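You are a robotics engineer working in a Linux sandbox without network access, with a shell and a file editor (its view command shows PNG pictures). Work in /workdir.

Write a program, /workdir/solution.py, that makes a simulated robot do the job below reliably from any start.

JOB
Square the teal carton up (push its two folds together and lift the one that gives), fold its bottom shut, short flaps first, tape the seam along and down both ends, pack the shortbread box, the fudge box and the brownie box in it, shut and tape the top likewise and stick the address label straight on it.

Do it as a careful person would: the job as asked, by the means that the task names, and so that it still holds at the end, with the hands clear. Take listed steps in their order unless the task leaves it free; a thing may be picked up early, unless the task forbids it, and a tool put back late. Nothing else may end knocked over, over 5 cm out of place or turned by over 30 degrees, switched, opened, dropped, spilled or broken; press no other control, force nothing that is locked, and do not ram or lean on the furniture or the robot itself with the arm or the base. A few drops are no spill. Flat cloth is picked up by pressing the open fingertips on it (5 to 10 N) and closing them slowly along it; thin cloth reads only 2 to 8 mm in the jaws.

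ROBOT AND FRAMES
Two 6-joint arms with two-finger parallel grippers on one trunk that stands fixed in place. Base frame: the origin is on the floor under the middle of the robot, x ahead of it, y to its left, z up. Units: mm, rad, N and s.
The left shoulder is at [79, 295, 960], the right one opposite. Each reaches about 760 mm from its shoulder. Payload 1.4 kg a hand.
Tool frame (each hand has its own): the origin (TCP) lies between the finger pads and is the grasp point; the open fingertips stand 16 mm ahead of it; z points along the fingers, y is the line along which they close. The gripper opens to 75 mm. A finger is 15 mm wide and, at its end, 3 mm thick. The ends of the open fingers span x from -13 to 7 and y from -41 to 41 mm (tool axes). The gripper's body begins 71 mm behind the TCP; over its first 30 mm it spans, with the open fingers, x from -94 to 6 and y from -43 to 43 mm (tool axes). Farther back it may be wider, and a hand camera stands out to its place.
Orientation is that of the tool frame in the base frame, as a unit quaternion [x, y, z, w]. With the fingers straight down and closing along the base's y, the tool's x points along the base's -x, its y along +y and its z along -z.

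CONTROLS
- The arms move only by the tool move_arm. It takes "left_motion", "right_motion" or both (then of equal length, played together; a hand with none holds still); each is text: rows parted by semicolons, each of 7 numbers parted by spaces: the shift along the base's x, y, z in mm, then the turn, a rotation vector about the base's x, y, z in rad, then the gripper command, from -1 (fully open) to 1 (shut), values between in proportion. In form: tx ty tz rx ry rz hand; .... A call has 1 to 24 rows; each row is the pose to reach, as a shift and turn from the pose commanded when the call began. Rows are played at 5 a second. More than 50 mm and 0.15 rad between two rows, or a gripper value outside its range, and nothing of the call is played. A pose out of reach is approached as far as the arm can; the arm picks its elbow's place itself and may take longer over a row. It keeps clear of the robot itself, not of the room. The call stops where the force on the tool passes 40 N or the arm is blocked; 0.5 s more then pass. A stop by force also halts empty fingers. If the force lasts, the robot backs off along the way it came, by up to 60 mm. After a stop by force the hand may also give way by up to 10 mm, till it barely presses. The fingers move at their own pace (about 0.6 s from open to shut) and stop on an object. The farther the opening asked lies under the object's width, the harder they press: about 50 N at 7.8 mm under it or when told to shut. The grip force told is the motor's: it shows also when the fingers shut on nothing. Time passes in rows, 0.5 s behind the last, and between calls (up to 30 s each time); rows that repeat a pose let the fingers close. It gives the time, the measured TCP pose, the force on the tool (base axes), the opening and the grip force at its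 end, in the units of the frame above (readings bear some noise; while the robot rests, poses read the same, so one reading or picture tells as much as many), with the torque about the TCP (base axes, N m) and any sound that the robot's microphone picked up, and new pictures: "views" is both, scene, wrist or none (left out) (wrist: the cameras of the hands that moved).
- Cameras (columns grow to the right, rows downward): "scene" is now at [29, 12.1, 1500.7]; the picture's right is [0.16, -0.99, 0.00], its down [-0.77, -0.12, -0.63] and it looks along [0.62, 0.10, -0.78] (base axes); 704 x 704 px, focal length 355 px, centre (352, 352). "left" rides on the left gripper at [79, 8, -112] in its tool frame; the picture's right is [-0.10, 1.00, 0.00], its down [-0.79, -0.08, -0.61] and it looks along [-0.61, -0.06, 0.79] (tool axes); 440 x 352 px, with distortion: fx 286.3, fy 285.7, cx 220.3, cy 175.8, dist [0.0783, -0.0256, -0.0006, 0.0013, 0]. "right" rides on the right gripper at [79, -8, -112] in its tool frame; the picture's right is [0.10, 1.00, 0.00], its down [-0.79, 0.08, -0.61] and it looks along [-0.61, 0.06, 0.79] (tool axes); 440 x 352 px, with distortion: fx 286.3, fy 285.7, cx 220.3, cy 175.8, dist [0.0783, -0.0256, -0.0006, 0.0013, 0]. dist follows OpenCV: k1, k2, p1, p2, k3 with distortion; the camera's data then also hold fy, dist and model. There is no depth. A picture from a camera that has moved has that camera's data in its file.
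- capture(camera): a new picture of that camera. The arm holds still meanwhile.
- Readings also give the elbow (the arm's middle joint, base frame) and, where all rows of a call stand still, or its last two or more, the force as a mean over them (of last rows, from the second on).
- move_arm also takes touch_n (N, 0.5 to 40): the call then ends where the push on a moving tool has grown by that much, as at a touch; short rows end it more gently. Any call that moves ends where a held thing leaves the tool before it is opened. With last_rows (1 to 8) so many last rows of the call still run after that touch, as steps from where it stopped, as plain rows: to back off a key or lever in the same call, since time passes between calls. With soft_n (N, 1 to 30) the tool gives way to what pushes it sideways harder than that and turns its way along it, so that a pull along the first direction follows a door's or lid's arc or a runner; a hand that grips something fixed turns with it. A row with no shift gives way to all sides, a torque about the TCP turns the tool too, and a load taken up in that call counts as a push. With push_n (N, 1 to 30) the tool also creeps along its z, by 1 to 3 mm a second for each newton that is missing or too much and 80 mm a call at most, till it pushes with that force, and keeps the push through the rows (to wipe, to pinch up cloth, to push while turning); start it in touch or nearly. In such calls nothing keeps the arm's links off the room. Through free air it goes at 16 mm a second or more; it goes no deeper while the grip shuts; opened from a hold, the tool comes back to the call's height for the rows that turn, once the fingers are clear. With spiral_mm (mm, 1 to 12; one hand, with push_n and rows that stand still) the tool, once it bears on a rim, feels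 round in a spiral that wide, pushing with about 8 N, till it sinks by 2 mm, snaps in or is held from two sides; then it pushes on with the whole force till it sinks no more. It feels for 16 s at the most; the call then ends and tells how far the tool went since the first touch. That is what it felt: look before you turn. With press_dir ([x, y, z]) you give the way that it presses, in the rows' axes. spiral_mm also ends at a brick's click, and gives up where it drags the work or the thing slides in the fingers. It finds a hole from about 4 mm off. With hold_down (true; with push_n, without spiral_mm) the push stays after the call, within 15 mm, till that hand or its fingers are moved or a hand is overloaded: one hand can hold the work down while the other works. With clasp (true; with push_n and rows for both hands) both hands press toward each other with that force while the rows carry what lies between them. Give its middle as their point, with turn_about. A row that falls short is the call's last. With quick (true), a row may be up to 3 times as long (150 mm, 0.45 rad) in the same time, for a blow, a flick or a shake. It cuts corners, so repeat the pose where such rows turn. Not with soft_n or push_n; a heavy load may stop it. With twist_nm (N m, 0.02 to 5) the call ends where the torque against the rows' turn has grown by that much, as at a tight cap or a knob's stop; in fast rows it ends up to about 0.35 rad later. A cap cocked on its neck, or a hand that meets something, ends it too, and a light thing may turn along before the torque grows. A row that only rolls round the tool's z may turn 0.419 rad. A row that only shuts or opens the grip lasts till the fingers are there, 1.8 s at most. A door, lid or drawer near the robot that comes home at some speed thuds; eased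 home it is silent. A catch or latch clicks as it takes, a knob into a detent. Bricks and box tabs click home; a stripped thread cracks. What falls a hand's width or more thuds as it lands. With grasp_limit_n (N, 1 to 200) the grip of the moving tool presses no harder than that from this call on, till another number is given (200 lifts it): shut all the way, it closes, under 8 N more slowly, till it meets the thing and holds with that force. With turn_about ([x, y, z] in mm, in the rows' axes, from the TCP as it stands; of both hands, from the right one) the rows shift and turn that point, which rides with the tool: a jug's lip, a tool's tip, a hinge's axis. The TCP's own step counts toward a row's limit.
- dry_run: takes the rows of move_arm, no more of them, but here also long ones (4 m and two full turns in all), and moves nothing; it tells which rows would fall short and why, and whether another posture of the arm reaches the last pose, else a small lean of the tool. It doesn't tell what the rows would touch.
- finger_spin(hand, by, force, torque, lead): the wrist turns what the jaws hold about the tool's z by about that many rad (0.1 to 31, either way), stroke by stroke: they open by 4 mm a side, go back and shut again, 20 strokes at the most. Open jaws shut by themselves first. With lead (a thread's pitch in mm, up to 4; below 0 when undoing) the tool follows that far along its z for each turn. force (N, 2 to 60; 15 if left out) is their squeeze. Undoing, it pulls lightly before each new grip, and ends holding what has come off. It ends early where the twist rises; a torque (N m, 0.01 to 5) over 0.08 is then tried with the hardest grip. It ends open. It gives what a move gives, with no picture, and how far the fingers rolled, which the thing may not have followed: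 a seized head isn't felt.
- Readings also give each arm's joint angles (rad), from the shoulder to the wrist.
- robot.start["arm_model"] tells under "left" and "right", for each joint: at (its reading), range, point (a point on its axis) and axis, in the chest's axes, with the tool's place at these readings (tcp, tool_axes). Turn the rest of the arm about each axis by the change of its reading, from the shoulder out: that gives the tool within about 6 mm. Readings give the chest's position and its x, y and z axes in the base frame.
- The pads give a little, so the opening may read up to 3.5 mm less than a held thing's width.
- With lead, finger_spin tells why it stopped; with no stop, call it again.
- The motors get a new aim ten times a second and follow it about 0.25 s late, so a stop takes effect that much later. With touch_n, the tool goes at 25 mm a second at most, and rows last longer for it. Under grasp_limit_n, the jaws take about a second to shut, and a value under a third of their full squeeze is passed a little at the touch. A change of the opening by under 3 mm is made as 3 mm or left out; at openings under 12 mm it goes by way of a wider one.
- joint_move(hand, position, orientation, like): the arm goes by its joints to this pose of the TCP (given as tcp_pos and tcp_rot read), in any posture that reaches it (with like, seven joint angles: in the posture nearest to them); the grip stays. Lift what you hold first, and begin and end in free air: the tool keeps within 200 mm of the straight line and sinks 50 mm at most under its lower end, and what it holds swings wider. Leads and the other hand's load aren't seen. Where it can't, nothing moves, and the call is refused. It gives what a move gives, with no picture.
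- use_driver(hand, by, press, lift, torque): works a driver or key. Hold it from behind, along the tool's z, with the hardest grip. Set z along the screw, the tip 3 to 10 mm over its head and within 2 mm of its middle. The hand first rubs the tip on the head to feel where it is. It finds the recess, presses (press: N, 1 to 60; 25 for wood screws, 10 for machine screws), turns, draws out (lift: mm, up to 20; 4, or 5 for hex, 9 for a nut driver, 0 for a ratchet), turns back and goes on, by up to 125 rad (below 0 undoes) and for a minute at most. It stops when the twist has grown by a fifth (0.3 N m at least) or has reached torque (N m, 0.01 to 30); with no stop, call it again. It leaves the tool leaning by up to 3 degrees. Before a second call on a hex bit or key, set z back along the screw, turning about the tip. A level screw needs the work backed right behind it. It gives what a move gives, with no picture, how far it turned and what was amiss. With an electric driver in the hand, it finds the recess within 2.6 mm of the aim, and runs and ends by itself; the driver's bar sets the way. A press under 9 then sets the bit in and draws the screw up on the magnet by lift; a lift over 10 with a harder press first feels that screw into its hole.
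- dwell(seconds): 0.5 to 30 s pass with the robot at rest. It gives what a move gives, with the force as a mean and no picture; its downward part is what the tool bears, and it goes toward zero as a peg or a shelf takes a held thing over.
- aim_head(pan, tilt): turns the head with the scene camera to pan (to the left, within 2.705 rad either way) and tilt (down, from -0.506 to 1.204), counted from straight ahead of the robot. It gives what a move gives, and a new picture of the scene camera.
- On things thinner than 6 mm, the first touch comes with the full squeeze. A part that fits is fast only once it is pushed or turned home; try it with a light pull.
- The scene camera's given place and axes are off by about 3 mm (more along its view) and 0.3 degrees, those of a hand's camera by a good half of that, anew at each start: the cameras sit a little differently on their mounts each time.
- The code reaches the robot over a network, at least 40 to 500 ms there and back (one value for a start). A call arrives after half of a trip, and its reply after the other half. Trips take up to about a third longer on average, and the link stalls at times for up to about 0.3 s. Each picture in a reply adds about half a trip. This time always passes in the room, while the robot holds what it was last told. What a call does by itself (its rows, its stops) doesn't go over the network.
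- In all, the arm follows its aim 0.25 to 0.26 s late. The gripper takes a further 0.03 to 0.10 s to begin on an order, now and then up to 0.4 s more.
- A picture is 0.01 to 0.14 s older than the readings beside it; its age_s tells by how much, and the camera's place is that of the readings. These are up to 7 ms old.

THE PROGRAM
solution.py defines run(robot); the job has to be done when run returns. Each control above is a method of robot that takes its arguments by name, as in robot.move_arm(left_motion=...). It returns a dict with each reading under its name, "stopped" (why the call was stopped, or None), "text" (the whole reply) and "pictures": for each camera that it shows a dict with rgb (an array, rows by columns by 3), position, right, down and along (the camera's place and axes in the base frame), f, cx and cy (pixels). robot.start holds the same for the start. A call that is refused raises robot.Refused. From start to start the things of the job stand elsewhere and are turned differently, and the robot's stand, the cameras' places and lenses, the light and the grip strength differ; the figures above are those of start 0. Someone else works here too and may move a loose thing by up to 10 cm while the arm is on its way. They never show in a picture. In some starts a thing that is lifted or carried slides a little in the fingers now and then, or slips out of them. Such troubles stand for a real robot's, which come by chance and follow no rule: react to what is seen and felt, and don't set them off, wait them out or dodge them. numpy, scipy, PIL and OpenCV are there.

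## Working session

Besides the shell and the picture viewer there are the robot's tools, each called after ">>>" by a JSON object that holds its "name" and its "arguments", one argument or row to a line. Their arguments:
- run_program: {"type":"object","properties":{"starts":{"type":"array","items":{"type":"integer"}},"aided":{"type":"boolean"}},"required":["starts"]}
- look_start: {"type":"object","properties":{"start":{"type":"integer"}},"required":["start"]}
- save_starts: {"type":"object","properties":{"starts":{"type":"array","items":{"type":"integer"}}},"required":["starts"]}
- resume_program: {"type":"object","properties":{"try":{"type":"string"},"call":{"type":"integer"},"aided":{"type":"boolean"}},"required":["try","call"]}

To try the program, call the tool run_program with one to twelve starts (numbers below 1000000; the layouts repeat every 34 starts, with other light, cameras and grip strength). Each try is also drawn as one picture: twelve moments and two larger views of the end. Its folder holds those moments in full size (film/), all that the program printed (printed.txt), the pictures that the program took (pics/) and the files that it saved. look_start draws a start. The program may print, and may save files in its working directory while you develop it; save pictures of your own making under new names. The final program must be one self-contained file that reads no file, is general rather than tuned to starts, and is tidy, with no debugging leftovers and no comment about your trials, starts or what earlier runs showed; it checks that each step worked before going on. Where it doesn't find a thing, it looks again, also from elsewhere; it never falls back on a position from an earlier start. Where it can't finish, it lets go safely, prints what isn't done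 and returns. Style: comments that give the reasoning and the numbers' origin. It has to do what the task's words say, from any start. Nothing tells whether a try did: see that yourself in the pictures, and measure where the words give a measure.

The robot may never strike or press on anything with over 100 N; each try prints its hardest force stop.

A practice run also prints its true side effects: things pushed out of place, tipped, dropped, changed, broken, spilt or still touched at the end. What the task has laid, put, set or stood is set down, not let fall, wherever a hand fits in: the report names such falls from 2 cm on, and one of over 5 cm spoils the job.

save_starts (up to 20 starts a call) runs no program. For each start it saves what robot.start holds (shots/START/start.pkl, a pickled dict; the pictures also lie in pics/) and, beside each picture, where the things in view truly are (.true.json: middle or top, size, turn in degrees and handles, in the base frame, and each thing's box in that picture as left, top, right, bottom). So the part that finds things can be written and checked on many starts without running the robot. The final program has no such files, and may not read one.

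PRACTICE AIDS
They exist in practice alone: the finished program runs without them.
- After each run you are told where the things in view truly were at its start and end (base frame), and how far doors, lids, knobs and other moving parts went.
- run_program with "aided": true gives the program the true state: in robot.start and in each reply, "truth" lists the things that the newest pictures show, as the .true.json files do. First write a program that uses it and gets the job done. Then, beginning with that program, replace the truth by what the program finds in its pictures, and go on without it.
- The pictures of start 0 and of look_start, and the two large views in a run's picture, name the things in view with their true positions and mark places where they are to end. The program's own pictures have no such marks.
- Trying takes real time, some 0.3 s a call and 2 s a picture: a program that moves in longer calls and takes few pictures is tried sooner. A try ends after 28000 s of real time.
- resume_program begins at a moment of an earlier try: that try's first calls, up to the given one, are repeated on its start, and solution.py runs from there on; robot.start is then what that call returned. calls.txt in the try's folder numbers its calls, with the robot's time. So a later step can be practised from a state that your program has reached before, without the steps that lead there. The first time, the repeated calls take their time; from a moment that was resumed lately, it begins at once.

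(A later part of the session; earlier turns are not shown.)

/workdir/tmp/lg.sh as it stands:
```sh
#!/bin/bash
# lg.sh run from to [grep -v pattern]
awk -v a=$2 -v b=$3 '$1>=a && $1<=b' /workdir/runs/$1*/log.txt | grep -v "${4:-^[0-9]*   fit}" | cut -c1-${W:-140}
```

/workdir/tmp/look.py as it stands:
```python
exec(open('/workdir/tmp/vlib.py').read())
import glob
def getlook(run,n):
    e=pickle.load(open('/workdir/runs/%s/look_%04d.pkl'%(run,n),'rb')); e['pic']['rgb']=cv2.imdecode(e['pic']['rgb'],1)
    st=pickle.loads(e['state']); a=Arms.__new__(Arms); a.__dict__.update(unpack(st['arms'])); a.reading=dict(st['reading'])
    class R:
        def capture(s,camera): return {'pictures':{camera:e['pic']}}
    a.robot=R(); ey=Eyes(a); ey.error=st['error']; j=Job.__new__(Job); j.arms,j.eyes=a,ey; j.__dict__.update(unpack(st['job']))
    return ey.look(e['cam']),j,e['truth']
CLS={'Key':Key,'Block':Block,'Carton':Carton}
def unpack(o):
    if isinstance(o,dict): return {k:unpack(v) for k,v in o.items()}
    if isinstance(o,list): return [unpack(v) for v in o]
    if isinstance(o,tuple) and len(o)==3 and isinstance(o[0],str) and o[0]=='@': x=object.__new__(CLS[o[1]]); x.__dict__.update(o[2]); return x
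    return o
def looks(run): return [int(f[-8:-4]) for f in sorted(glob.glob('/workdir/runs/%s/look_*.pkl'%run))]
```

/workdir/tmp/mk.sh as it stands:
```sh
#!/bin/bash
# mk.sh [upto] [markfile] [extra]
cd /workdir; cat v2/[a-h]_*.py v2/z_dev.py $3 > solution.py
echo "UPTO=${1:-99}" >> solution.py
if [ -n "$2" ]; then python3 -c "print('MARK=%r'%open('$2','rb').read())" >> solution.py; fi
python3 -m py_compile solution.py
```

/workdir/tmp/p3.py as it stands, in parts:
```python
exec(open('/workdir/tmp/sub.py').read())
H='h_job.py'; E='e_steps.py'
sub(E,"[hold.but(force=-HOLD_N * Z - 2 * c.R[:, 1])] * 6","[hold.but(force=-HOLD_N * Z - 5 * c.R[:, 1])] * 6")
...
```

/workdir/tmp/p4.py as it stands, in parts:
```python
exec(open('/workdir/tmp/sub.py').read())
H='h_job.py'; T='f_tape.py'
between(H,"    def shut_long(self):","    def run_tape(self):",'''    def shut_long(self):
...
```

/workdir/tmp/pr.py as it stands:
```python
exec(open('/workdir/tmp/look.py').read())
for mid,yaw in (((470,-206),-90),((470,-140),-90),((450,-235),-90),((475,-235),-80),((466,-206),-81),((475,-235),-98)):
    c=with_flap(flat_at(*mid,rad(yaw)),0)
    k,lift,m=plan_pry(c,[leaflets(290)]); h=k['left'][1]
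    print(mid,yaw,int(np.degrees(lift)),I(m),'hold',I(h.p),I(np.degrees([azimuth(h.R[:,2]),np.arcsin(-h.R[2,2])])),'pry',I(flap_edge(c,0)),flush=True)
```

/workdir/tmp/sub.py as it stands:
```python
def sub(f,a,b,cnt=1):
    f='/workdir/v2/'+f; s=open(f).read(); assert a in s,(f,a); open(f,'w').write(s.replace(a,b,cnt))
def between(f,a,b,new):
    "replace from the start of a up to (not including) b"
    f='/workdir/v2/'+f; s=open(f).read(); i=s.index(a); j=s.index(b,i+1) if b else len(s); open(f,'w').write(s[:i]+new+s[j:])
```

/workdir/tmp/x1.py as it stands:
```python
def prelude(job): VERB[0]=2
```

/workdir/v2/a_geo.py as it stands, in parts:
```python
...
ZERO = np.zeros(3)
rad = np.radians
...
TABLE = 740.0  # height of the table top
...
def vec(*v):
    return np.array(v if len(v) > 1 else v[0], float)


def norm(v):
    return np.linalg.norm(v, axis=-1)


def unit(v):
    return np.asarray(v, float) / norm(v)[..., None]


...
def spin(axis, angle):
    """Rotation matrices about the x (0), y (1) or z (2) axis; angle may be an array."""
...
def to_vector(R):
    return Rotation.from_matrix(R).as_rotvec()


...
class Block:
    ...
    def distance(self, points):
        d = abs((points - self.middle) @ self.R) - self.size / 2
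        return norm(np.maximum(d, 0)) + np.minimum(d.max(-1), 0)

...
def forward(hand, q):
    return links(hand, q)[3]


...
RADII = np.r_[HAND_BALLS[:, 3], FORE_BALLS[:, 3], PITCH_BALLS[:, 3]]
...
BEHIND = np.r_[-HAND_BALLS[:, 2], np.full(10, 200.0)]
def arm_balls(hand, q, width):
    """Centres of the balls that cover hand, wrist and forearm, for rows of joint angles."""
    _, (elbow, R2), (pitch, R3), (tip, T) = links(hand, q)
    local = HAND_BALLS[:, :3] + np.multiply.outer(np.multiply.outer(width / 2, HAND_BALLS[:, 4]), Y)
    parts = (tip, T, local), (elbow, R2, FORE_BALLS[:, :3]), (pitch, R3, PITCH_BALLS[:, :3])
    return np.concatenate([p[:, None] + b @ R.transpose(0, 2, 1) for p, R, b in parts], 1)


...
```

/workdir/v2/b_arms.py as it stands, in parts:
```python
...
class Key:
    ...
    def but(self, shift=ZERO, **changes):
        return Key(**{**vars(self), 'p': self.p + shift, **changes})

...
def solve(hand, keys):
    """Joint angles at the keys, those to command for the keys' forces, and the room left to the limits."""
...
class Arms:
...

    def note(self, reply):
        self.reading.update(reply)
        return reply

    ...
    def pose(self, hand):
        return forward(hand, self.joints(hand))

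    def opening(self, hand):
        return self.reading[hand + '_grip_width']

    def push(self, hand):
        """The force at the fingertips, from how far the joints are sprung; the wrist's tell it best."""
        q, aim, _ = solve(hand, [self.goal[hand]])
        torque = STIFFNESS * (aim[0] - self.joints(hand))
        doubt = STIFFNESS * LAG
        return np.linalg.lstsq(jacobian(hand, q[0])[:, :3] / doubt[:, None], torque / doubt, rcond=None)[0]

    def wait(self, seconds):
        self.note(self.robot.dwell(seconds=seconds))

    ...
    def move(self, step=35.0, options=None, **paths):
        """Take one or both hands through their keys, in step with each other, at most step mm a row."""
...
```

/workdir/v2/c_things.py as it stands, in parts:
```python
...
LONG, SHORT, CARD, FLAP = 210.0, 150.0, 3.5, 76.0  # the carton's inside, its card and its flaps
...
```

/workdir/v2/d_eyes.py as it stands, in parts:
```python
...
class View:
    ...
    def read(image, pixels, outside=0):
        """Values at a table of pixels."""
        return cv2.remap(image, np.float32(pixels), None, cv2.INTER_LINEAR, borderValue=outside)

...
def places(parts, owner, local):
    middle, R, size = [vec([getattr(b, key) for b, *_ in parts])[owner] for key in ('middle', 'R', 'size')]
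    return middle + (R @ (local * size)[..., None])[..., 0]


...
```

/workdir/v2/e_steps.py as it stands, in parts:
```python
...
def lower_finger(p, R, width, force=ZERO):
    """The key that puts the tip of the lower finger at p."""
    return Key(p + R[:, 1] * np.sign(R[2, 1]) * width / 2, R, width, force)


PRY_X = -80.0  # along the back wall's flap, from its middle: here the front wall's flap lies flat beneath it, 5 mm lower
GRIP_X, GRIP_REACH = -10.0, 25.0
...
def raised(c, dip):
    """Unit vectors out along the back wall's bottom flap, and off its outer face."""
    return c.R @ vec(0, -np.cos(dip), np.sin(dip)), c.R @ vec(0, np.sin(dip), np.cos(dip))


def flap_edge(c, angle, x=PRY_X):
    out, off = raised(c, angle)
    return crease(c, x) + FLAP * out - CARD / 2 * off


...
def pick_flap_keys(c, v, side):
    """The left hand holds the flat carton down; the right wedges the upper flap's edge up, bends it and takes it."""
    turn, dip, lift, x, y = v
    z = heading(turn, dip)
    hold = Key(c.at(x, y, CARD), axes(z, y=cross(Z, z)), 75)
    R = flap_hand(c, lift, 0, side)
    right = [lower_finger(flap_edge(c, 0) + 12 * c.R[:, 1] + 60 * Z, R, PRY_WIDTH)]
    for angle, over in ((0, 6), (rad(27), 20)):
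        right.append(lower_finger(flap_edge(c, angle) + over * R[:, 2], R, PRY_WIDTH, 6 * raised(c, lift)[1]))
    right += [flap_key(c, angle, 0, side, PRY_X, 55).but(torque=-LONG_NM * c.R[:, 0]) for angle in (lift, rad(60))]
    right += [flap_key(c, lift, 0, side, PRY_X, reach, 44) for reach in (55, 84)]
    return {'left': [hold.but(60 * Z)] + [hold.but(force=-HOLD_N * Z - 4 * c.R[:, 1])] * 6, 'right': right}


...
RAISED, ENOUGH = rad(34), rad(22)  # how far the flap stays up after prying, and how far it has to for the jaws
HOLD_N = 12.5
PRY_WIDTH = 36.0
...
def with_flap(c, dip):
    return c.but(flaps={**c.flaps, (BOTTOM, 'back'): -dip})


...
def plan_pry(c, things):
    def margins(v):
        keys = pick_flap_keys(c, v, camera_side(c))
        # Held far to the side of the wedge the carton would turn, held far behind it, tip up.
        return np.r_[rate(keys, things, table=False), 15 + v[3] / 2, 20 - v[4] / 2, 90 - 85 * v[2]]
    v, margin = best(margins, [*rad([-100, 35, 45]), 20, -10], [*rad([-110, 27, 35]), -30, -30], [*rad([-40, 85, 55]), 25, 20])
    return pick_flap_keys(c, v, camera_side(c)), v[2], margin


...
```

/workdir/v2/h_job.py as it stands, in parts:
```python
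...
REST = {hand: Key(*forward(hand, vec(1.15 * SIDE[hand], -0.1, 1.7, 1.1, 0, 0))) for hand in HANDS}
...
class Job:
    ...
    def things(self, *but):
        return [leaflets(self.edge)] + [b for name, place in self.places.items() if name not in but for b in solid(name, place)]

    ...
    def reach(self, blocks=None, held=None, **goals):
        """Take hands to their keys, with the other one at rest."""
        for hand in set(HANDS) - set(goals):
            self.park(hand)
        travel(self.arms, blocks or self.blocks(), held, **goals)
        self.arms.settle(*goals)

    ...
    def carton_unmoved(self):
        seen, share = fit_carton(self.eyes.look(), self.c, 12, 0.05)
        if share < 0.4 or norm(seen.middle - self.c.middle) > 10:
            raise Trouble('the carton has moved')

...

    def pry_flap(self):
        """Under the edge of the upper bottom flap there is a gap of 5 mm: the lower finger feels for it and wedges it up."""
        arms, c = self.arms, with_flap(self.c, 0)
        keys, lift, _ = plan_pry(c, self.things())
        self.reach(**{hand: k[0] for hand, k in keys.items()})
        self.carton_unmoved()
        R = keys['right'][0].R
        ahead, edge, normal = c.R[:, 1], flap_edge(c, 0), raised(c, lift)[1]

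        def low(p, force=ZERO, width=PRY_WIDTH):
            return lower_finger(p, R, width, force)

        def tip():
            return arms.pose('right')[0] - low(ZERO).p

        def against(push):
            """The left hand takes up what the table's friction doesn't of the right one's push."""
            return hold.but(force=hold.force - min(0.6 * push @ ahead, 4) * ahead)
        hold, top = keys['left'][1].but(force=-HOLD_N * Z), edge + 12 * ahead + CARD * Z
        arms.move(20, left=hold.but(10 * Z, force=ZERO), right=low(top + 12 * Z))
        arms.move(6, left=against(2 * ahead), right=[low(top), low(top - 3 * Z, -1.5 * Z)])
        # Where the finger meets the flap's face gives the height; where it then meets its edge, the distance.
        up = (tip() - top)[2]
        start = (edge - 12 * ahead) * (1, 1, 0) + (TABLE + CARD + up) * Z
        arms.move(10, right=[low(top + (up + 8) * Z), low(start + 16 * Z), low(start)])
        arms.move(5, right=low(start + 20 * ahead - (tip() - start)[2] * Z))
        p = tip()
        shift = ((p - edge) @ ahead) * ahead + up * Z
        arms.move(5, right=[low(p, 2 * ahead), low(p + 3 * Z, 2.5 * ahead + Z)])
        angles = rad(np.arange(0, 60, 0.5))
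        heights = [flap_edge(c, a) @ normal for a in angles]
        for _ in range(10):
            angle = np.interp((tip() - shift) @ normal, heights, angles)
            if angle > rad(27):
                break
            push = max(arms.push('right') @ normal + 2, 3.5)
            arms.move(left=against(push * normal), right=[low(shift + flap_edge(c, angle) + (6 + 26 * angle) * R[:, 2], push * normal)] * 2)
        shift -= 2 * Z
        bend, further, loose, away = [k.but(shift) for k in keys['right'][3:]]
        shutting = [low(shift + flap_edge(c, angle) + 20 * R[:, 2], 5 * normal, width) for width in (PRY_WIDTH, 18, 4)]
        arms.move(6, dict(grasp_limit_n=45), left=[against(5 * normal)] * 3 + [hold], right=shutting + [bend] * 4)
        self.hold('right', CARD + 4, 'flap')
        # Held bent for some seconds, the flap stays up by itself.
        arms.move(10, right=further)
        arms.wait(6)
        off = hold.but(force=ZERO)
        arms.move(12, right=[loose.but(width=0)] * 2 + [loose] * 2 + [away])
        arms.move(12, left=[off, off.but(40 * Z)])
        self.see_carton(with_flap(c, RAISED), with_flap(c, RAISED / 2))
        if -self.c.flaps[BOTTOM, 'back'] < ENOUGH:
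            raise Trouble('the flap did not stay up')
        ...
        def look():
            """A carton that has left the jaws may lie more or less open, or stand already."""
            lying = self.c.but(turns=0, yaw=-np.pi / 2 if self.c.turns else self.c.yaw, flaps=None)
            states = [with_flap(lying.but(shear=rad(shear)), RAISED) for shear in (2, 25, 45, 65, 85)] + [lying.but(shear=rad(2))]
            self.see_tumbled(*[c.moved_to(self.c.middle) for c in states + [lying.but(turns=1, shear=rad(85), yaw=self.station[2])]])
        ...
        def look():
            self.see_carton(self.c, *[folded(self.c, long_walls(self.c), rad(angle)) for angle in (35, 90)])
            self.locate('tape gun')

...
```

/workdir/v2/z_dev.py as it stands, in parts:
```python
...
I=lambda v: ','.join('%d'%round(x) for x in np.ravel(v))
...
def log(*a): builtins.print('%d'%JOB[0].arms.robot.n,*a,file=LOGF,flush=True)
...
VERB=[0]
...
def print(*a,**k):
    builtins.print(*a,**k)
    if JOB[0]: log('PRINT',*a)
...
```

>>> {"name": "resume_program", "arguments": {
  "try": "086_start1",
  "call": 116,
  "aided": true
}}

```text
start 1: the program ran to its end; ended at 624 s after 174 calls; force stops 0; side effects: none; picture: runs/091_start1/film.png
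truly, at the start (base frame, mm): teal carton middle [386.0, -149.0, 742.0], turned -85.0 degrees; shortbread box middle [458.0, 19.0, 759.0], turned 18.0 degrees; teal carton inside top [341.0, -153.0, 818.0], turned -85.0 degrees; fudge box middle [426.0, 113.0, 756.0], turned -13.0 degrees; brownie box middle [663.0, -52.0, 758.0], turned 94.0 degrees; address label middle [589.0, 118.0, 815.0], turned -94.0 degrees; teal carton back wall middle [398.0, -298.0, 751.0], turned to 178.0 degrees (shut 90.0, open 0.0); teal carton back bottom flap middle [310.0, -306.0, 751.0], turned to 0.0 degrees (shut 90.0, open 0.0); teal carton front bottom flap middle [297.0, -156.0, 742.0], turned to 0.0 degrees (shut 90.0, open 0.0); teal carton left wall middle [383.0, -119.0, 748.0], turned to 2.0 degrees (shut 90.0, open 0.0); teal carton left bottom flap middle [299.0, -126.0, 748.0], turned to 0.0 degrees (shut 90.0, open 0.0); teal carton back top flap middle [487.0, -291.0, 751.0], turned to 0.0 degrees (shut 90.0, open 0.0); teal carton front top flap middle [474.0, -141.0, 742.0], turned to 0.0 degrees (shut 90.0, open 0.0); teal carton left top flap middle [468.0, -112.0, 748.0], turned to 0.0 degrees (shut 90.0, open 0.0); peppermint stick middle [401.0, 308.0, 772.0], turned 0.0 degrees; swirl lollipop middle [448.0, 308.0, 779.0], turned -90.0 degrees
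truly, at the end (base frame, mm): red tape gun middle [472.0, -514.0, 769.0], turned 6.0 degrees; gingerbread fence middle [425.0, 808.0, 767.0], turned 0.0 degrees
truly, parts that move: teal carton back wall turns from 90 (shut) to 0 (open) degrees: 178 at the start, 45 to 178 on the way, 89.7 at the end; teal carton back bottom flap turns from 90 (shut) to 0 (open) degrees: 0 at the start, -57.7 to 0.6 on the way, -32 at the end; teal carton front bottom flap turns from 90 (shut) to 0 (open) degrees: 0 at the start, -0.9 to 0.2 on the way, 0 at the end; teal carton left wall turns from 90 (shut) to 0 (open) degrees: 2 at the start, 2 to 135 on the way, 90.3 at the end; teal carton left bottom flap turns from 90 (shut) to 0 (open) degrees: 0 at the start, 0 to 1.2 on the way, 0.3 at the end; teal carton back top flap turns from 90 (shut) to 0 (open) degrees: 0 at the start, -1.6 to 0 on the way, -1.5 at the end; teal carton front top flap turns from 90 (shut) to 0 (open) degrees: 0 at the start, 0 to 2.4 on the way, 1.4 at the end; teal carton left top flap turns from 90 (shut) to 0 (open) degrees: 0 at the start, -0.2 to 0.3 on the way, -0.2 at the end
trying again: the flap is not in the jaws
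trying again: the flap is not in the jaws
trying again: the flap is not in the jaws
3:289
```

```bash
cd /workdir; W=150 tmp/lg.sh 091_start1 120 200 "etcXX" | sed 's/etc:[^ ]* //; s/front:[^ ]*//' | grep -v "carton 90\|carton 12 0.[0-6]" | head -90
```

```text
120   carton 12 1.00 466,-206 y-81 t0 s2 f0,0,0,0 true 469,-206 y-81 t0 s2 f0,0,0,0
121       left goal 450,-152,757 miss 1,-1,11 0,0,0 F 0,0,0 w 75.1
121       right goal 366,-218,776 miss -1,1,-1 0,0,0 F 0,0,0 w 36.8
122         true backb:393,-294,751/0 backt:569,-265,751/0 fronb:369,-146,742/0
123       left goal 450,-152,747 miss 3,-3,8 3,-2,1 F -1,0,-12 w 75.1
123       right goal 366,-218,761 miss -1,0,3 0,0,0 F 0,0,-2 w 36.5
124         true backb:393,-294,751/0 backt:569,-265,751/0 fronb:369,-146,742/0
125       right goal 342,-221,755 miss -1,-2,-2 0,0,0 F 0,0,0 w 36.8
126         true backb:393,-294,751/0 backt:569,-265,751/0 fronb:369,-146,742/0
127       right goal 362,-218,757 miss -19,-6,-6 -2,3,1 F 0,0,0 w 36.8
128         true backb:393,-294,751/0 backt:569,-265,751/0 fronb:369,-146,742/0
129       right goal 343,-225,754 miss 10,6,8 1,-2,0 F 2,0,1 w 36.8
130         true backb:393,-294,752/-1 backt:569,-265,751/0 fronb:369,-146,742/0
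131       left goal 450,-152,747 miss 4,-3,9 3,-2,1 F -2,0,-12 w 75.1
131       right goal 350,-220,766 miss 5,1,4 0,-1,0 F 3,0,2 w 37.1
132         true backb:394,-294,756/-7 backt:569,-265,751/0 fronb:369,-146,742/0
133       left goal 450,-152,747 miss 3,-3,8 3,-2,1 F -2,0,-12 w 75.1
133       right goal 354,-220,772 miss 5,-1,3 0,-1,0 F 4,1,3 w 37.1
134         true backb:398,-295,758/-10 backt:572,-264,751/0 fronb:371,-148,742/0
135       left goal 450,-152,747 miss 2,-4,8 3,-2,1 F -3,0,-12 w 75.1
135       right goal 357,-219,777 miss 6,-4,5 0,-1,-1 F 5,1,4 w 37.1
136         true backb:402,-296,761/-15 backt:575,-263,751/0 fronb:373,-149,742/0
137       left goal 450,-152,747 miss 7,-2,8 3,-2,2 F 0,0,-12 w 75.1
137       right goal 369,-217,791 miss -7,-2,-6 -1,2,1 F 0,0,0 w 0.0
138         true backb:412,-300,752/-2 backt:585,-261,751/0 fronb:378,-154,742/0
138   hold flap 0.0
138 PRINT trying again: the flap is not in the jaws
138 LET_GO
139       left goal 469,-117,801 miss 0,5,-5 1,1,0 F 0,0,0 w 75.1
140         true backb:412,-300,752/-2 backt:585,-261,751/0 fronb:378,-154,742/0 
141       right goal 337,-224,840 miss 1,1,1 0,0,0 F 0,0,0 w 25.2
142         true backb:412,-300,752/-2 backt:585,-261,751/0 fronb:378,-154,742/0 
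144       left goal 187,583,1025 miss -3,2,-1 0,0,0 F 0,0,0 w 0.0
144       right goal 187,-583,1025 miss 0,-1,1 0,0,0 F 0,0,0 w 0.0
145         true
148       right goal 371,-284,1018 miss 0,0,3 0,0,0 F 0,0,0 w 0.0
149         true backb:412,-300,752/-2 backt:585,-261,751/0 fronb:378,-154,742/0 
150   carton 12 1.00 479,-209 y-78 t0 s2 f0,0,0,0 true 482,-208 y-77 t0 s2 f0,0,-2,0
150   carton 12 0.81 478,-210 y-78 t0 s2 f0,0,-34,0 true 482,-208 y-77 t0 s2 f0,0,-2,0
150   carton 12 0.81 478,-210 y-78 t0 s2 f0,0,-34,0 true 482,-208 y-77 t0 s2 f0,0,-2,0
152       right goal 187,-583,1025 miss -2,0,-2 1,0,0 F 0,0,0 w 0.0
153         true
154   carton 30 1.00 480,-209 y-77 t0 s2 f0,0,0,0 true 480,-209 y-77 t0 s2 f0,0,0,0
154 tumbled 480,-209 y-77 t0 s2 f0,0,0,0
154 SWING
154 PRY_FLAP
154    plan_pry 38,63,25,21,29,61,26,22,26,17
156       left goal 454,-151,807 miss 2,-2,3 0,0,0 F 0,0,0 w 75.1
156       right goal 380,-226,821 miss -3,-2,-3 0,1,0 F 0,0,0 w 36.0
157         true backb:412,-300,752/-2 backt:585,-261,751/0 fronb:378,-154,742/0 
158   carton 12 1.00 479,-209 y-77 t0 s2 f0,0,0,0 true 482,-208 y-77 t0 s2 f0,0,-2,0
159       left goal 454,-151,757 miss 1,1,11 0,0,0 F 0,0,0 w 75.1
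159       right goal 380,-226,776 miss -1,1,-1 0,0,0 F 0,0,0 w 36.0
160         true backb:412,-300,752/-2 backt:585,-261,751/0 fronb:378,-154,742/0 
161       left goal 454,-151,747 miss 2,0,7 3,-1,1 F -1,0,-12 w 75.1
161       right goal 380,-226,761 miss 0,-1,3 0,-1,0 F 0,0,-2 w 36.0
162         true backb:412,-300,751/0 backt:585,-261,751/0 fronb:378,-154,742/0 
163       right goal 357,-232,755 miss -2,-1,-2 0,0,0 F 0,0,0 w 36.0
164         true backb:412,-300,752/-1 backt:585,-261,751/0 fronb:378,-154,742/0 
165       right goal 376,-227,757 miss -5,-3,-2 -1,0,0 F 0,0,0 w 36.0
166         true backb:417,-300,752/-1 backt:590,-259,751/0 fronb:382,-155,742/0 
167       right goal 372,-230,758 miss 4,0,4 0,-1,0 F 2,1,1 w 36.2
168         true backb:418,-300,754/-4 backt:590,-258,751/0 fronb:382,-155,742/0 
169       left goal 454,-151,747 miss 1,0,7 3,-1,1 F -2,0,-12 w 75.1
169       right goal 376,-227,760 miss 13,3,10 0,-3,0 F 3,1,3 w 36.5
170         true backb:431,-297,758/-10 backt:603,-254,751/0 fronb:394,-151,742/0 
171       left goal 454,-151,747 miss 0,-1,8 3,-1,1 F -2,-1,-12 w 75.1
171       right goal 385,-225,775 miss 7,0,4 0,-1,0 F 4,1,3 w 36.5
172         true backb:432,-296,762/-16 backt:603,-254,751/0 fronb:394,-151,743/0 
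173       left goal 454,-151,747 miss 4,0,8 3,-1,2 F 0,0,-12 w 75.1
173       right goal 397,-222,790 miss -7,-3,-8 -1,2,0 F 0,0,0 w 0.0
174         true backb:446,-296,754/-4 backt:617,-250,751/0 fronb:407,-151,742/0 
174   hold flap 0.0
174 PRINT trying again: the flap is not in the jaws
174 LET_GO
175       left goal 470,-114,800 miss -5,6,-8 1,2,0 F 0,0,0 w 75.1
176         true backb:446,-296,754/-4 backt:617,-250,751/0 fronb:407,-151,742/0 
177       right goal 365,-231,836 miss 0,1,0 0,0,0 F 0,0,0 w 25.2
178         true backb:446,-296,754/-4 backt:617,-250,751/0 fronb:407,-151,742/0 
180       left goal 187,583,1025 miss -2,0,-1 -1,0,0 F 0,0,0 w 0.0
180       right goal 187,-583,1025 miss 3,-1,-1 0,0,0 F 0,0,0 w 0.0
181         true
184       right goal 406,-273,1022 miss 2,-1,3 0,-1,0 F 0,0,0 w 0.0
185         true backb:446,-296,754/-4 backt:617,-250,751/0 fronb:407,-151,742/0 
186   carton 12 1.00 511,-201 y-76 t0 s2 f0,0,0,0 true 512,-201 y-75 t0 s2 f0,0,-4,0
186   carton 12 0.80 510,-202 y-76 t0 s2 f0,0,-34,0 true 512,-201 y-75 t0 s2 f0,0,-4,0
186   carton 12 0.81 510,-202 y-76 t0 s2 f0,0,-34,0 true 512,-201 y-75 t0 s2 f0,0,-4,0
188       right goal 187,-583,1025 miss 1,-2,-2 0,1,0 F 0,0,0 w 0.0
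189         true
190   carton 30 1.00 511,-202 y-75 t0 s2 f0,0,0,0 true 511,-202 y-75 t0 s2 f0,0,0,0
```

```bash
cd /workdir; grep -n "BALLS\|RADII\|BEHIND" v2/a_geo.py; sed -n 150,196p v2/a_geo.py; cat > tmp/pr2.py <<'E'
exec(open('/workdir/tmp/look.py').read())
v,j,T=getlook('091_start1',120)
k=j.arms.goal['left'].but(-60*Z); q=solve('left',[k])[0]; b=arm_balls('left',q,vec([75.]))[0]
h=b[:,2]-RADII-TABLE
for i in np.argsort(h)[:40:2]: print(int(BEHIND[i]),int(RADII[i]),int(h[i]),I(b[i]))
print({n:I(p*(1,1,57)) for n,p in j.places.items()})
E
OMP_NUM_THREADS=1 python3 tmp/pr2.py; ls runs/091_start1/pics | head -8
```

```text
179:HAND_BALLS = hand_shape()
180:FORE_BALLS = vec([[245, 0, 60, 50], [185, 0, 60, 42], [125, 0, 55, 42], [65, 0, 40, 48], [0, 0, 10, 58]])
181:PITCH_BALLS = vec([[81, 0, 72, 33], [51, 0, 70, 32], [74, 0, 45, 32], [66, 0, 2, 33], [24, 0, 30, 33]])
182:RADII = np.r_[HAND_BALLS[:, 3], FORE_BALLS[:, 3], PITCH_BALLS[:, 3]]
184:BEHIND = np.r_[-HAND_BALLS[:, 2], np.full(10, 200.0)]
190:    local = HAND_BALLS[:, :3] + np.multiply.outer(np.multiply.outer(width / 2, HAND_BALLS[:, 4]), Y)
191:    parts = (tip, T, local), (elbow, R2, FORE_BALLS[:, :3]), (pitch, R3, PITCH_BALLS[:, :3])
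196:    return min((cdist(a, b) - RADII - RADII[:, None]).min() for a, b in zip(left, right))
    M = spin(2, -wrist_yaw) @ spin(1, -pitch) @ M
    roll = np.arctan2(M[..., 2, 1], M[..., 1, 1])
    q = np.stack([yaw, lift, wrap(slope - lift) + np.pi / 2, wrap(pitch - slope), wrist_yaw, roll], -1)
    room = np.minimum(q - RANGE[:, 0], RANGE[:, 1] - q).min(-1)
    return q, np.minimum(room, (UPPER + FORE - 2 - d) / 60)


def jacobian(hand, q):
    """Fingertip motion (m, rad) for each radian of each joint."""
    (top, R1), (elbow, _), (pitch, R3), (tip, T) = links(hand, q)
    wrist = tip - T @ TIP
    axis = np.stack([Z + 0 * tip] + [R1[..., 1]] * 3 + [R3[..., 2], T[..., 2]], -2)
    through = np.stack([shoulder(hand) + 0 * tip, top, elbow, pitch, wrist, wrist], -2)
    return np.concatenate([np.cross(axis, (tip[..., None, :] - through) / 1000), axis], -1)


def hand_shape():
    """Balls that cover the shut hand (tool axes, from the fingertips): x, y, z, radius, jaw."""
    balls = []
    # The finger is a wedge: upright on the camera's side, sloping on the other, thickening upward.
    for back, x0 in ((0, -8), (10, -15), (22, -25), (38, -40), (58, -62), (70, -92)):
        for x in np.linspace(x0, 6, 2 + int((6 - x0) / 25)):
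            balls += [(x, s * (3 + back * 0.29), -back, 0, s) for s in (-1, 1)]
    balls += [(x, y, -86, 12, 0) for x in np.linspace(-87, -3, 6) for y in (-34, -12, 12, 34) if x in (-87, -3) or abs(y) > 30]
    balls += [(-44, 0, z, 32, 0) for z in (-120, -150, -182)]
    balls += [(x, 0, -132, 8, 0) for x in (0, 20, 40, 60)] + [(85, y, -134, 17, 0) for y in (-8, 8)]  # camera
    return vec(balls)


HAND_BALLS = hand_shape()
FORE_BALLS = vec([[245, 0, 60, 50], [185, 0, 60, 42], [125, 0, 55, 42], [65, 0, 40, 48], [0, 0, 10, 58]])
PITCH_BALLS = vec([[81, 0, 72, 33], [51, 0, 70, 32], [74, 0, 45, 32], [66, 0, 2, 33], [24, 0, 30, 33]])
RADII = np.r_[HAND_BALLS[:, 3], FORE_BALLS[:, 3], PITCH_BALLS[:, 3]]
# How far each ball lies from the fingertips: the first centimetres are meant to touch the work.
BEHIND = np.r_[-HAND_BALLS[:, 2], np.full(10, 200.0)]


def arm_balls(hand, q, width):
    """Centres of the balls that cover hand, wrist and forearm, for rows of joint angles."""
    _, (elbow, R2), (pitch, R3), (tip, T) = links(hand, q)
    local = HAND_BALLS[:, :3] + np.multiply.outer(np.multiply.outer(width / 2, HAND_BALLS[:, 4]), Y)
    parts = (tip, T, local), (elbow, R2, FORE_BALLS[:, :3]), (pitch, R3, PITCH_BALLS[:, :3])
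    return np.concatenate([p[:, None] + b @ R.transpose(0, 2, 1) for p, R, b in parts], 1)


def arm_gap(left, right):
    return min((cdist(a, b) - RADII - RADII[:, None]).min() for a, b in zip(left, right))
134 17 -24 497,-1,732
0 0 1 489,-164,742
132 8 5 500,-16,753
10 0 6 495,-156,746
22 0 11 502,-147,752
0 0 14 487,-169,754
38 0 18 511,-135,759
10 0 24 410,-135,765
22 0 25 499,-154,765
58 0 27 523,-121,768
70 0 33 415,-70,773
86 12 36 465,-77,789
86 12 36 508,-93,789
22 0 39 497,-160,779
38 0 39 507,-145,779
132 8 41 493,-33,789
58 0 48 519,-130,788
86 12 51 505,-100,804
70 0 55 411,-81,795
38 0 59 407,-120,800
{'tray': '514,312,0', 'label': '588,118,-4', 'shortbread box': '333,75,100', 'fudge box': '424,114,-13', 'tape gun': '485,-524,4', 'brownie box': '342,198,183'}
149_scene.json
149_scene.png
152_scene.json
152_scene.png
153_scene.json
153_scene.png
155_scene.json
155_scene.png
```

```bash
cd /workdir; python3 - <<'E'
exec(open('tmp/sub.py').read())
sub('e_steps.py','[*rad([-100, 35, 45]), 20, -10], [*rad([-110, 27, 35]), -30, -30]','[*rad([-100, 46, 45]), 20, -10], [*rad([-115, 44, 35]), -30, -30]')
sub('e_steps.py','HOLD_N = 12.5','HOLD_N = 13.0')
E
OMP_NUM_THREADS=1 python3 tmp/pr.py
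```

```text
(470, -206) -90 45 25,128,14,30,33,77,15,16,19,23 hold 472,-133,747 -101,44 pry 344,-201,749
(470, -140) -90 43 39,125,27,50,29,84,18,24,17,26 hold 475,-82,747 -106,44 pry 344,-135,749
(450, -235) -90 51 25,128,12,22,23,73,16,14,18,14 hold 453,-157,747 -102,44 pry 324,-230,749
(475, -235) -80 50 21,130,13,20,27,61,14,13,20,15 hold 461,-157,747 -100,44 pry 350,-252,749
(466, -206) -81 50 32,126,17,22,25,66,18,19,18,16 hold 460,-139,747 -102,44 pry 340,-221,749
(475, -235) -98 42 20,131,7,34,35,83,9,6,24,27 hold 480,-142,747 -98,44 pry 350,-212,749
```

```bash
cd /workdir; tmp/mk.sh 3 runs/086_start1/mark_2.pkl tmp/x1.py
```

```text
(no output)
```

>>> {"name": "resume_program", "arguments": {
  "try": "086_start1",
  "call": 116,
  "aided": true
}}

```text
start 1: the program ran to its end; ended at 565 s after 147 calls; force stops 0; side effects: none; picture: runs/092_start1/film.png
truly, at the start (base frame, mm): teal carton middle [386.0, -149.0, 742.0], turned -85.0 degrees; shortbread box middle [458.0, 19.0, 759.0], turned 18.0 degrees; teal carton inside top [341.0, -153.0, 818.0], turned -85.0 degrees; fudge box middle [426.0, 113.0, 756.0], turned -13.0 degrees; brownie box middle [663.0, -52.0, 758.0], turned 94.0 degrees; address label middle [589.0, 118.0, 815.0], turned -94.0 degrees; teal carton back wall middle [398.0, -298.0, 751.0], turned to 178.0 degrees (shut 90.0, open 0.0); teal carton back bottom flap middle [310.0, -306.0, 751.0], turned to 0.0 degrees (shut 90.0, open 0.0); teal carton front bottom flap middle [297.0, -156.0, 742.0], turned to 0.0 degrees (shut 90.0, open 0.0); teal carton left wall middle [383.0, -119.0, 748.0], turned to 2.0 degrees (shut 90.0, open 0.0); teal carton left bottom flap middle [299.0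, -126.0, 748.0], turned to 0.0 degrees (shut 90.0, open 0.0); teal carton back top flap middle [487.0, -291.0, 751.0], turned to 0.0 degrees (shut 90.0, open 0.0); teal carton front top flap middle [474.0, -141.0, 742.0], turned to 0.0 degrees (shut 90.0, open 0.0); teal carton left top flap middle [468.0, -112.0, 748.0], turned to 0.0 degrees (shut 90.0, open 0.0); peppermint stick middle [401.0, 308.0, 772.0], turned 0.0 degrees; swirl lollipop middle [448.0, 308.0, 779.0], turned -90.0 degrees
truly, at the end (base frame, mm): red tape gun middle [472.0, -514.0, 769.0], turned 6.0 degrees; gingerbread fence middle [425.0, 808.0, 767.0], turned 0.0 degrees
truly, parts that move: teal carton back wall turns from 90 (shut) to 0 (open) degrees: 178 at the start, 45 to 178 on the way, 90.7 at the end; teal carton back bottom flap turns from 90 (shut) to 0 (open) degrees: 0 at the start, -58.6 to 0.6 on the way, -30.6 at the end; teal carton front bottom flap turns from 90 (shut) to 0 (open) degrees: 0 at the start, 0 to 0.1 on the way, 0 at the end; teal carton left wall turns from 90 (shut) to 0 (open) degrees: 2 at the start, 2 to 135 on the way, 89.3 at the end; teal carton left bottom flap turns from 90 (shut) to 0 (open) degrees: 0 at the start, 0 to 0 on the way, 0 at the end; teal carton back top flap turns from 90 (shut) to 0 (open) degrees: 0 at the start, -0.3 to 0 on the way, -0.3 at the end; teal carton front top flap turns from 90 (shut) to 0 (open) degrees: 0 at the start, 0 to 2 on the way, 1.4 at the end; teal carton left top flap turns from 90 (shut) to 0 (open) degrees: 0 at the start, -0.2 to 0 on the way, -0.2 at the end
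trying again: stopped in row 2 (left hand): the arm was blocked (hand on something outside); the commanded pose is now the measured one
trying again: stopped in row 2 (left hand): the arm was blocked (hand on something outside); the commanded pose is now the measured one
3:262
```

```bash
cd /workdir; W=150 tmp/lg.sh 092_start1 120 158 "etcXX" | sed 's/etc:[^ ]* //; s/front:[^ ]*//' | grep -v "carton 90\|carton 12 0.[0-6]" | head -60
```

```text
120   carton 12 1.00 466,-207 y-81 t0 s2 f0,0,0,0 true 469,-206 y-81 t0 s2 f0,0,0,0
121       left goal 460,-139,757 miss -2,0,1 0,0,0 F 0,0,0 w 72.8
121       right goal 366,-218,776 miss -1,0,0 0,0,0 F 0,0,0 w 37.1
122         true backb:393,-294,751/0 backt:569,-265,751/0 fronb:369,-146,742/0
123       left goal 460,-139,747 miss -5,1,5 1,1,-1 F -1,0,-13 w 72.5
123       right goal 366,-218,761 miss -2,-1,3 0,0,0 F 0,0,-2 w 36.8
124         true backb:393,-294,751/0 backt:569,-265,751/0 fronb:369,-146,742/0
125       right goal 342,-221,755 miss -3,-3,0 0,1,0 F 0,0,0 w 37.1
126         true backb:393,-294,751/0 backt:569,-265,751/0 fronb:369,-146,742/0
127       right goal 362,-218,755 miss -7,-1,0 -1,0,0 F 0,0,0 w 36.8
128         true backb:394,-294,751/0 backt:569,-265,751/0 fronb:369,-146,742/0
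129       right goal 355,-220,758 miss 1,0,3 0,-1,0 F 2,0,1 w 37.1
130         true backb:394,-294,752/-1 backt:569,-266,751/0 fronb:370,-146,742/0
131       left goal 460,-139,747 miss -5,1,5 1,1,-1 F -2,0,-13 w 72.5
131       right goal 359,-219,757 miss 1,-3,3 0,-1,0 F 3,1,3 w 37.4
132         true backb:397,-296,752/-1 backt:572,-265,751/0 fronb:371,-148,742/0
133       left goal 460,-139,747 miss -5,0,6 0,1,-1 F -3,0,-13 w 72.8
133       right goal 360,-219,760 miss 2,-4,4 0,-1,0 F 4,1,4 w 37.4
134         true backb:397,-296,754/-4 backt:572,-265,751/0 fronb:372,-148,742/0
135       left goal 460,-139,747 miss -4,1,4 0,1,0 F -3,-1,-13 w 72.8
135       right goal 362,-218,764 miss 2,-4,5 -1,-1,-1 F 6,1,5 w 37.7
136         true backb:399,-296,756/-7 backt:573,-265,751/0 fronb:372,-149,742/0
137    ! stopped in row 2 (left hand): the arm was blocked (hand on something outside); the commanded pose is now the measured one
137 PRINT trying again: stopped in row 2 (left hand): the arm was blocked (hand on something outside); the commanded pose is now the measured one
137 LET_GO
138       left goal 469,-114,810 miss -7,10,-13 3,2,0 F 0,0,0 w 72.8
139         true backb:406,-299,751/0 backt:580,-263,751/0 fronb:375,-152,742/0 
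140       right goal 334,-229,821 miss 9,4,8 0,-2,0 F 0,0,0 w 59.4
141         true backb:406,-299,751/0 backt:580,-263,751/0 fronb:375,-152,742/0 
143       left goal 187,583,1025 miss -9,5,-6 -2,0,1 F 0,0,0 w 0.0
143       right goal 187,-583,1025 miss 7,2,6 -1,2,-1 F 0,0,0 w 0.0
144         true
147       right goal 366,-284,1018 miss 9,3,9 1,-3,0 F 0,0,0 w 0.0
148         true backb:406,-299,751/0 backt:580,-263,751/0 fronb:375,-152,742/0 
149   carton 12 1.00 474,-209 y-79 t0 s2 f0,0,0,0 true 478,-207 y-78 t0 s2 f0,0,0,0
149   carton 12 0.81 474,-210 y-79 t0 s2 f0,0,-34,0 true 478,-207 y-78 t0 s2 f0,0,0,0
149   carton 12 0.81 473,-210 y-79 t0 s3 f0,0,-33,0 true 478,-207 y-78 t0 s2 f0,0,0,0
151       right goal 187,-583,1025 miss 2,9,3 1,3,-1 F 0,0,0 w 0.0
152         true backb:406,-299,751/0
153   carton 30 0.99 475,-208 y-78 t0 s2 f0,0,0,0 true 477,-208 y-78 t0 s2 f0,0,0,0
153 tumbled 475,-208 y-78 t0 s2 f0,0,0,0
153 SWING
153 PRY_FLAP
153    plan_pry 29,52,18,22,28,63,18,16,18,16
155       left goal 464,-137,807 miss -5,5,-6 2,1,0 F 0,0,0 w 75.1
155       right goal 375,-224,820 miss 1,-2,0 0,0,0 F 0,0,0 w 36.5
156         true backb:406,-299,751/0 backt:580,-263,751/0 fronb:375,-152,742/0 
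157   carton 12 1.00 475,-208 y-78 t0 s2 f0,0,0,0 true 478,-207 y-78 t0 s2 f0,0,0,0
158       left goal 464,-137,757 miss -3,2,0 1,1,0 F 0,0,0 w 75.1
158       right goal 375,-224,776 miss 3,2,3 0,0,1 F 0,0,0 w 36.5
```

```bash
cd /workdir; grep -h "blocked" runs/*/calls.txt | cut -c1-200 | sort | uniq -c | head; sed -n 134,138p runs/092_start1/calls.txt | cut -c1-400; cat > tmp/pr2.py <<'E'
exec(open('/workdir/tmp/look.py').read())
for run,n,Fs in (('092_start1',120,((-1,0,-13,0),(-3.4,-0.5,-13,0),(-4,-0.6,-13,0))),('089_start1',120,((-2,0,-16,0),(-7,-1,-16,-0.8),(-8,-1,-16,-0.9),(0,0,-16,0)))):
  v,j,T=getlook(run,n)
  for F in Fs:
    k=j.arms.goal['left'].but(-60*Z,force=F[:3],torque=vec(0,0,F[3])); q,aim,_=solve('left',[k]); p,R=forward('left',aim[0])
    print(run,F,(aim-q)[0].round(3),int(norm(p-k.p)),I(p-k.p),round(norm(to_vector(R@k.R.T)),3))
E
OMP_NUM_THREADS=1 python3 tmp/pr2.py
```

```text
134 331.3 s capture
135 332.5 s move_arm
136 332.7 s capture
137 334.9 s move_arm
138 337.2 s move_arm
092_start1 (-1, 0, -13, 0) [-0.01  0.09  0.06  0.12  0.09 -0.  ] 104 -45,53,-79 0.284
092_start1 (-3.4, -0.5, -13, 0) [-0.02  0.1   0.06  0.15  0.06 -0.01] 114 -65,50,-80 0.325
092_start1 (-4, -0.6, -13, 0) [-0.03  0.1   0.06  0.16  0.05 -0.02] 117 -70,50,-80 0.337
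089_start1 (-2, 0, -16, 0) [-0.01  0.11  0.06  0.11  0.11 -0.01] 111 -53,57,-81 0.309
089_start1 (-7, -1, -16, -0.8) [-0.05  0.12  0.08  0.19  0.02  0.03] 132 -95,48,-78 0.374
089_start1 (-8, -1, -16, -0.9) [-0.06  0.12  0.08  0.21  0.    0.04] 137 -104,48,-77 0.397
089_start1 (0, 0, -16, 0) [0.   0.11 0.06 0.07 0.13 0.  ] 103 -36,56,-80 0.271
```

```bash
cd /workdir; python3 - <<'E'
exec(open('tmp/sub.py').read())
between('h_job.py','    def pry_flap(self):','        # Held bent for some seconds, the flap stays up by itself.','''    def pry_flap(self):
        """Under the edge of the upper bottom flap there is a gap of 5 mm: the lower finger feels for it and hooks in."""
        arms, c = self.arms, with_flap(self.c, 0)
        keys, lift, _ = plan_pry(c, self.things())
        self.reach(**{hand: k[0] for hand, k in keys.items()})
        self.carton_unmoved()
        R, ahead, edge = keys['right'][0].R, c.R[:, 1], flap_edge(c, 0)

        def low(p, force=ZERO, width=PRY_WIDTH):
            return lower_finger(p, R, width, force)

        def tip():
            return arms.pose('right')[0] - low(ZERO).p
        hold, top = keys['left'][1], edge + 12 * ahead + CARD * Z
        arms.move(20, left=hold.but(10 * Z, force=ZERO), right=low(top + 12 * Z))
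        arms.move(6, left=hold, right=[low(top), low(top - 3 * Z, -1.5 * Z)])
        # Where the finger meets the flap's face gives the height; where it then meets its edge, the distance.
        up = min((tip() - top)[2], 4)
        start = (edge - 12 * ahead) * (1, 1, 0) + (TABLE + CARD + up) * Z
        arms.move(10, right=[low(tip() + 8 * Z), low(start + 16 * Z), low(start)])
        arms.move(5, right=low(start + 20 * ahead - (tip() - start)[2] * Z))
        hooked = tip()
        arms.move(5, right=[low(hooked, 2 * ahead), low(hooked + 3 * Z, 2.5 * ahead + Z)])
        # The pad clings to the edge. Wedging it deeper would shove the carton, so it lifts till the flap takes a set.
        way = unit(Z + 0.5 * ahead)
        for _ in range(12):
            angle = np.arcsin(np.clip(((tip() - hooked)[2] - 5) / FLAP, 0, 1))
            if angle > rad(31):
                break
            arms.move(right=[low(tip() + 4 * way, np.clip(arms.push('right') @ way + 1, 2.5, 8) * way)] * 2)
        arms.wait(4)
        shift = np.clip((tip() - flap_edge(c, angle)) @ ahead - 5, -8, 20) * ahead + (up - 2) * Z
        inside = [low(shift + flap_edge(c, rad(10)) + depth * R[:, 2]) for depth in (4, 17)]
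        shutting = [low(shift + flap_edge(c, rad(20)) + 18 * R[:, 2], 2 * way, width) for width in (PRY_WIDTH, 18, 4)]
        bend, further, loose, away = [k.but(shift) for k in keys['right'][3:]]
        arms.move(6, right=inside)
        arms.move(6, dict(grasp_limit_n=45), right=shutting + [bend] * 4)
        self.hold('right', CARD + 4, 'flap')
''')
sub('e_steps.py','-HOLD_N * Z - 4 * c.R[:, 1])','-HOLD_N * Z - c.R[:, 1])')
sub('e_steps.py','''    for angle, over in ((0, 6), (rad(27), 20)):
        right.append(lower_finger(flap_edge(c, angle) + over * R[:, 2], R, PRY_WIDTH, 6 * raised(c, lift)[1]))
''','''    right += [lower_finger(flap_edge(c, angle) + 5 * R[:, 2], R, PRY_WIDTH, 5 * Z + 2.5 * c.R[:, 1]) for angle in (0, rad(35))]
''')
sub('e_steps.py',"the right wedges the upper flap's edge up","the right lifts the upper flap's edge")
sub('e_steps.py','PRY_X = -80.0','PRY_X = -77.0')
E
tail -c 600 tmp/sub.py; grep -n "Held bent" -A3 v2/h_job.py; OMP_NUM_THREADS=1 python3 tmp/pr.py; tmp/mk.sh 3 runs/086_start1/mark_2.pkl tmp/x1.py
```

```text
def sub(f,a,b,cnt=1):
    f='/workdir/v2/'+f; s=open(f).read(); assert a in s,(f,a); open(f,'w').write(s.replace(a,b,cnt))
def between(f,a,b,new):
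    "replace from the start of a up to (not including) b"
    f='/workdir/v2/'+f; s=open(f).read(); i=s.index(a); j=s.index(b,i+1) if b else len(s); open(f,'w').write(s[:i]+new+s[j:])
357:        # Held bent for some seconds, the flap stays up by itself.
358-        arms.move(10, right=further)
359-        arms.wait(6)
360-        off = hold.but(force=ZERO)
(470, -206) -90 45 31,127,19,29,33,83,17,24,18,23 hold 474,-149,747 -95,44 pry 344,-204,749
(470, -140) -90 44 58,120,33,49,30,88,20,28,16,25 hold 477,-90,747 -100,44 pry 344,-138,749
(450, -235) -90 50 33,126,18,21,20,81,18,18,17,15 hold 455,-166,747 -97,44 pry 324,-233,749
(475, -235) -80 51 28,128,17,19,29,70,18,17,17,14 hold 468,-163,747 -94,44 pry 350,-255,749
(466, -206) -81 50 38,124,23,22,25,74,18,23,17,15 hold 462,-147,747 -98,44 pry 341,-224,749
(475, -235) -98 42 25,127,13,33,35,88,15,11,22,27 hold 482,-153,747 -85,49 pry 350,-215,749
```

```bash
cd /workdir; python3 - <<'E'
exec(open('tmp/sub.py').read())
sub('e_steps.py','15 + v[3] / 2, 20 - v[4] / 2','24 + v[3] / 3, 22 - v[4] / 2')
sub('b_arms.py','''    def note(self, reply):''','''    def resume(self, hand):
        """In free air after a stop: the pose that the robot then took is not told, so it is given a known one."""
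        p, R = self.commanded[hand]
        with suppress(self.robot.Refused):
            self.note(self.robot.joint_move(hand=hand, position=p.tolist(), orientation=Rotation.from_matrix(R).as_quat().tolist(),
                                            like=list(self.reading[hand + '_joint angles'])))

    def note(self, reply):''')
E
cat > tmp/x1.py <<'E'
def prelude(job):
    VERB[0]=2; a=job.arms
    p,R=a.commanded['right']; log('before',I(p),I(a.reading['right_tcp_pos']),a.opening('right'))
    a.commanded['right']=(p+vec(10,8,12),spin(2,0.04)@R); a.resume('right'); log('after',I(a.commanded['right'][0]),I(a.reading['right_tcp_pos']),a.opening('right'),a.reading['text'][:300].replace('\n',' | '))
    a.move(right=REST['right'].but(40*Z)); a.move(right=REST['right'])
E
tmp/mk.sh 3 runs/086_start1/mark_2.pkl tmp/x1.py
```

```text
(no output)
```

>>> {"name": "resume_program", "arguments": {
  "try": "086_start1",
  "call": 116,
  "aided": true
}}

```text
start 1: the program ran to its end; ended at 454 s after 80 calls; force stops 0; side effects: none; picture: runs/093_start1/film.png
truly, at the start (base frame, mm): teal carton middle [386.0, -149.0, 742.0], turned -85.0 degrees; shortbread box middle [458.0, 19.0, 759.0], turned 18.0 degrees; teal carton inside top [341.0, -153.0, 818.0], turned -85.0 degrees; fudge box middle [426.0, 113.0, 756.0], turned -13.0 degrees; brownie box middle [663.0, -52.0, 758.0], turned 94.0 degrees; address label middle [589.0, 118.0, 815.0], turned -94.0 degrees; teal carton back wall middle [398.0, -298.0, 751.0], turned to 178.0 degrees (shut 90.0, open 0.0); teal carton back bottom flap middle [310.0, -306.0, 751.0], turned to 0.0 degrees (shut 90.0, open 0.0); teal carton front bottom flap middle [297.0, -156.0, 742.0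], turned to 0.0 degrees (shut 90.0, open 0.0); teal carton left wall middle [383.0, -119.0, 748.0], turned to 2.0 degrees (shut 90.0, open 0.0); teal carton left bottom flap middle [299.0, -126.0, 748.0], turned to 0.0 degrees (shut 90.0, open 0.0); teal carton back top flap middle [487.0, -291.0, 751.0], turned to 0.0 degrees (shut 90.0, open 0.0); teal carton front top flap middle [474.0, -141.0, 742.0], turned to 0.0 degrees (shut 90.0, open 0.0); teal carton left top flap middle [468.0, -112.0, 748.0], turned to 0.0 degrees (shut 90.0, open 0.0); peppermint stick middle [401.0, 308.0, 772.0], turned 0.0 degrees; swirl lollipop middle [448.0, 308.0, 779.0], turned -90.0 degrees
truly, at the end (base frame, mm): red tape gun middle [472.0, -514.0, 769.0], turned 6.0 degrees; gingerbread fence middle [425.0, 808.0, 767.0], turned 0.0 degrees
truly, parts that move: teal carton back wall turns from 90 (shut) to 0 (open) degrees: 178 at the start, 45 to 178 on the way, 89.9 at the end; teal carton back bottom flap turns from 90 (shut) to 0 (open) degrees: 0 at the start, -58.5 to 0.6 on the way, -32.8 at the end; teal carton front bottom flap turns from 90 (shut) to 0 (open) degrees: 0 at the start, 0 to 0 on the way, 0 at the end; teal carton left wall turns from 90 (shut) to 0 (open) degrees: 2 at the start, 2 to 106.9 on the way, 90.1 at the end; teal carton left bottom flap turns from 90 (shut) to 0 (open) degrees: 0 at the start, 0 to 0 on the way, 0 at the end; teal carton back top flap turns from 90 (shut) to 0 (open) degrees: 0 at the start, -0.7 to 0 on the way, -0.7 at the end; teal carton front top flap turns from 90 (shut) to 0 (open) degrees: 0 at the start, 0 to 1.3 on the way, 1.3 at the end; teal carton left top flap turns from 90 (shut) to 0 (open) degrees: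 0 at the start, -0.4 to 0 on the way, -0.4 at the end
3:195
```

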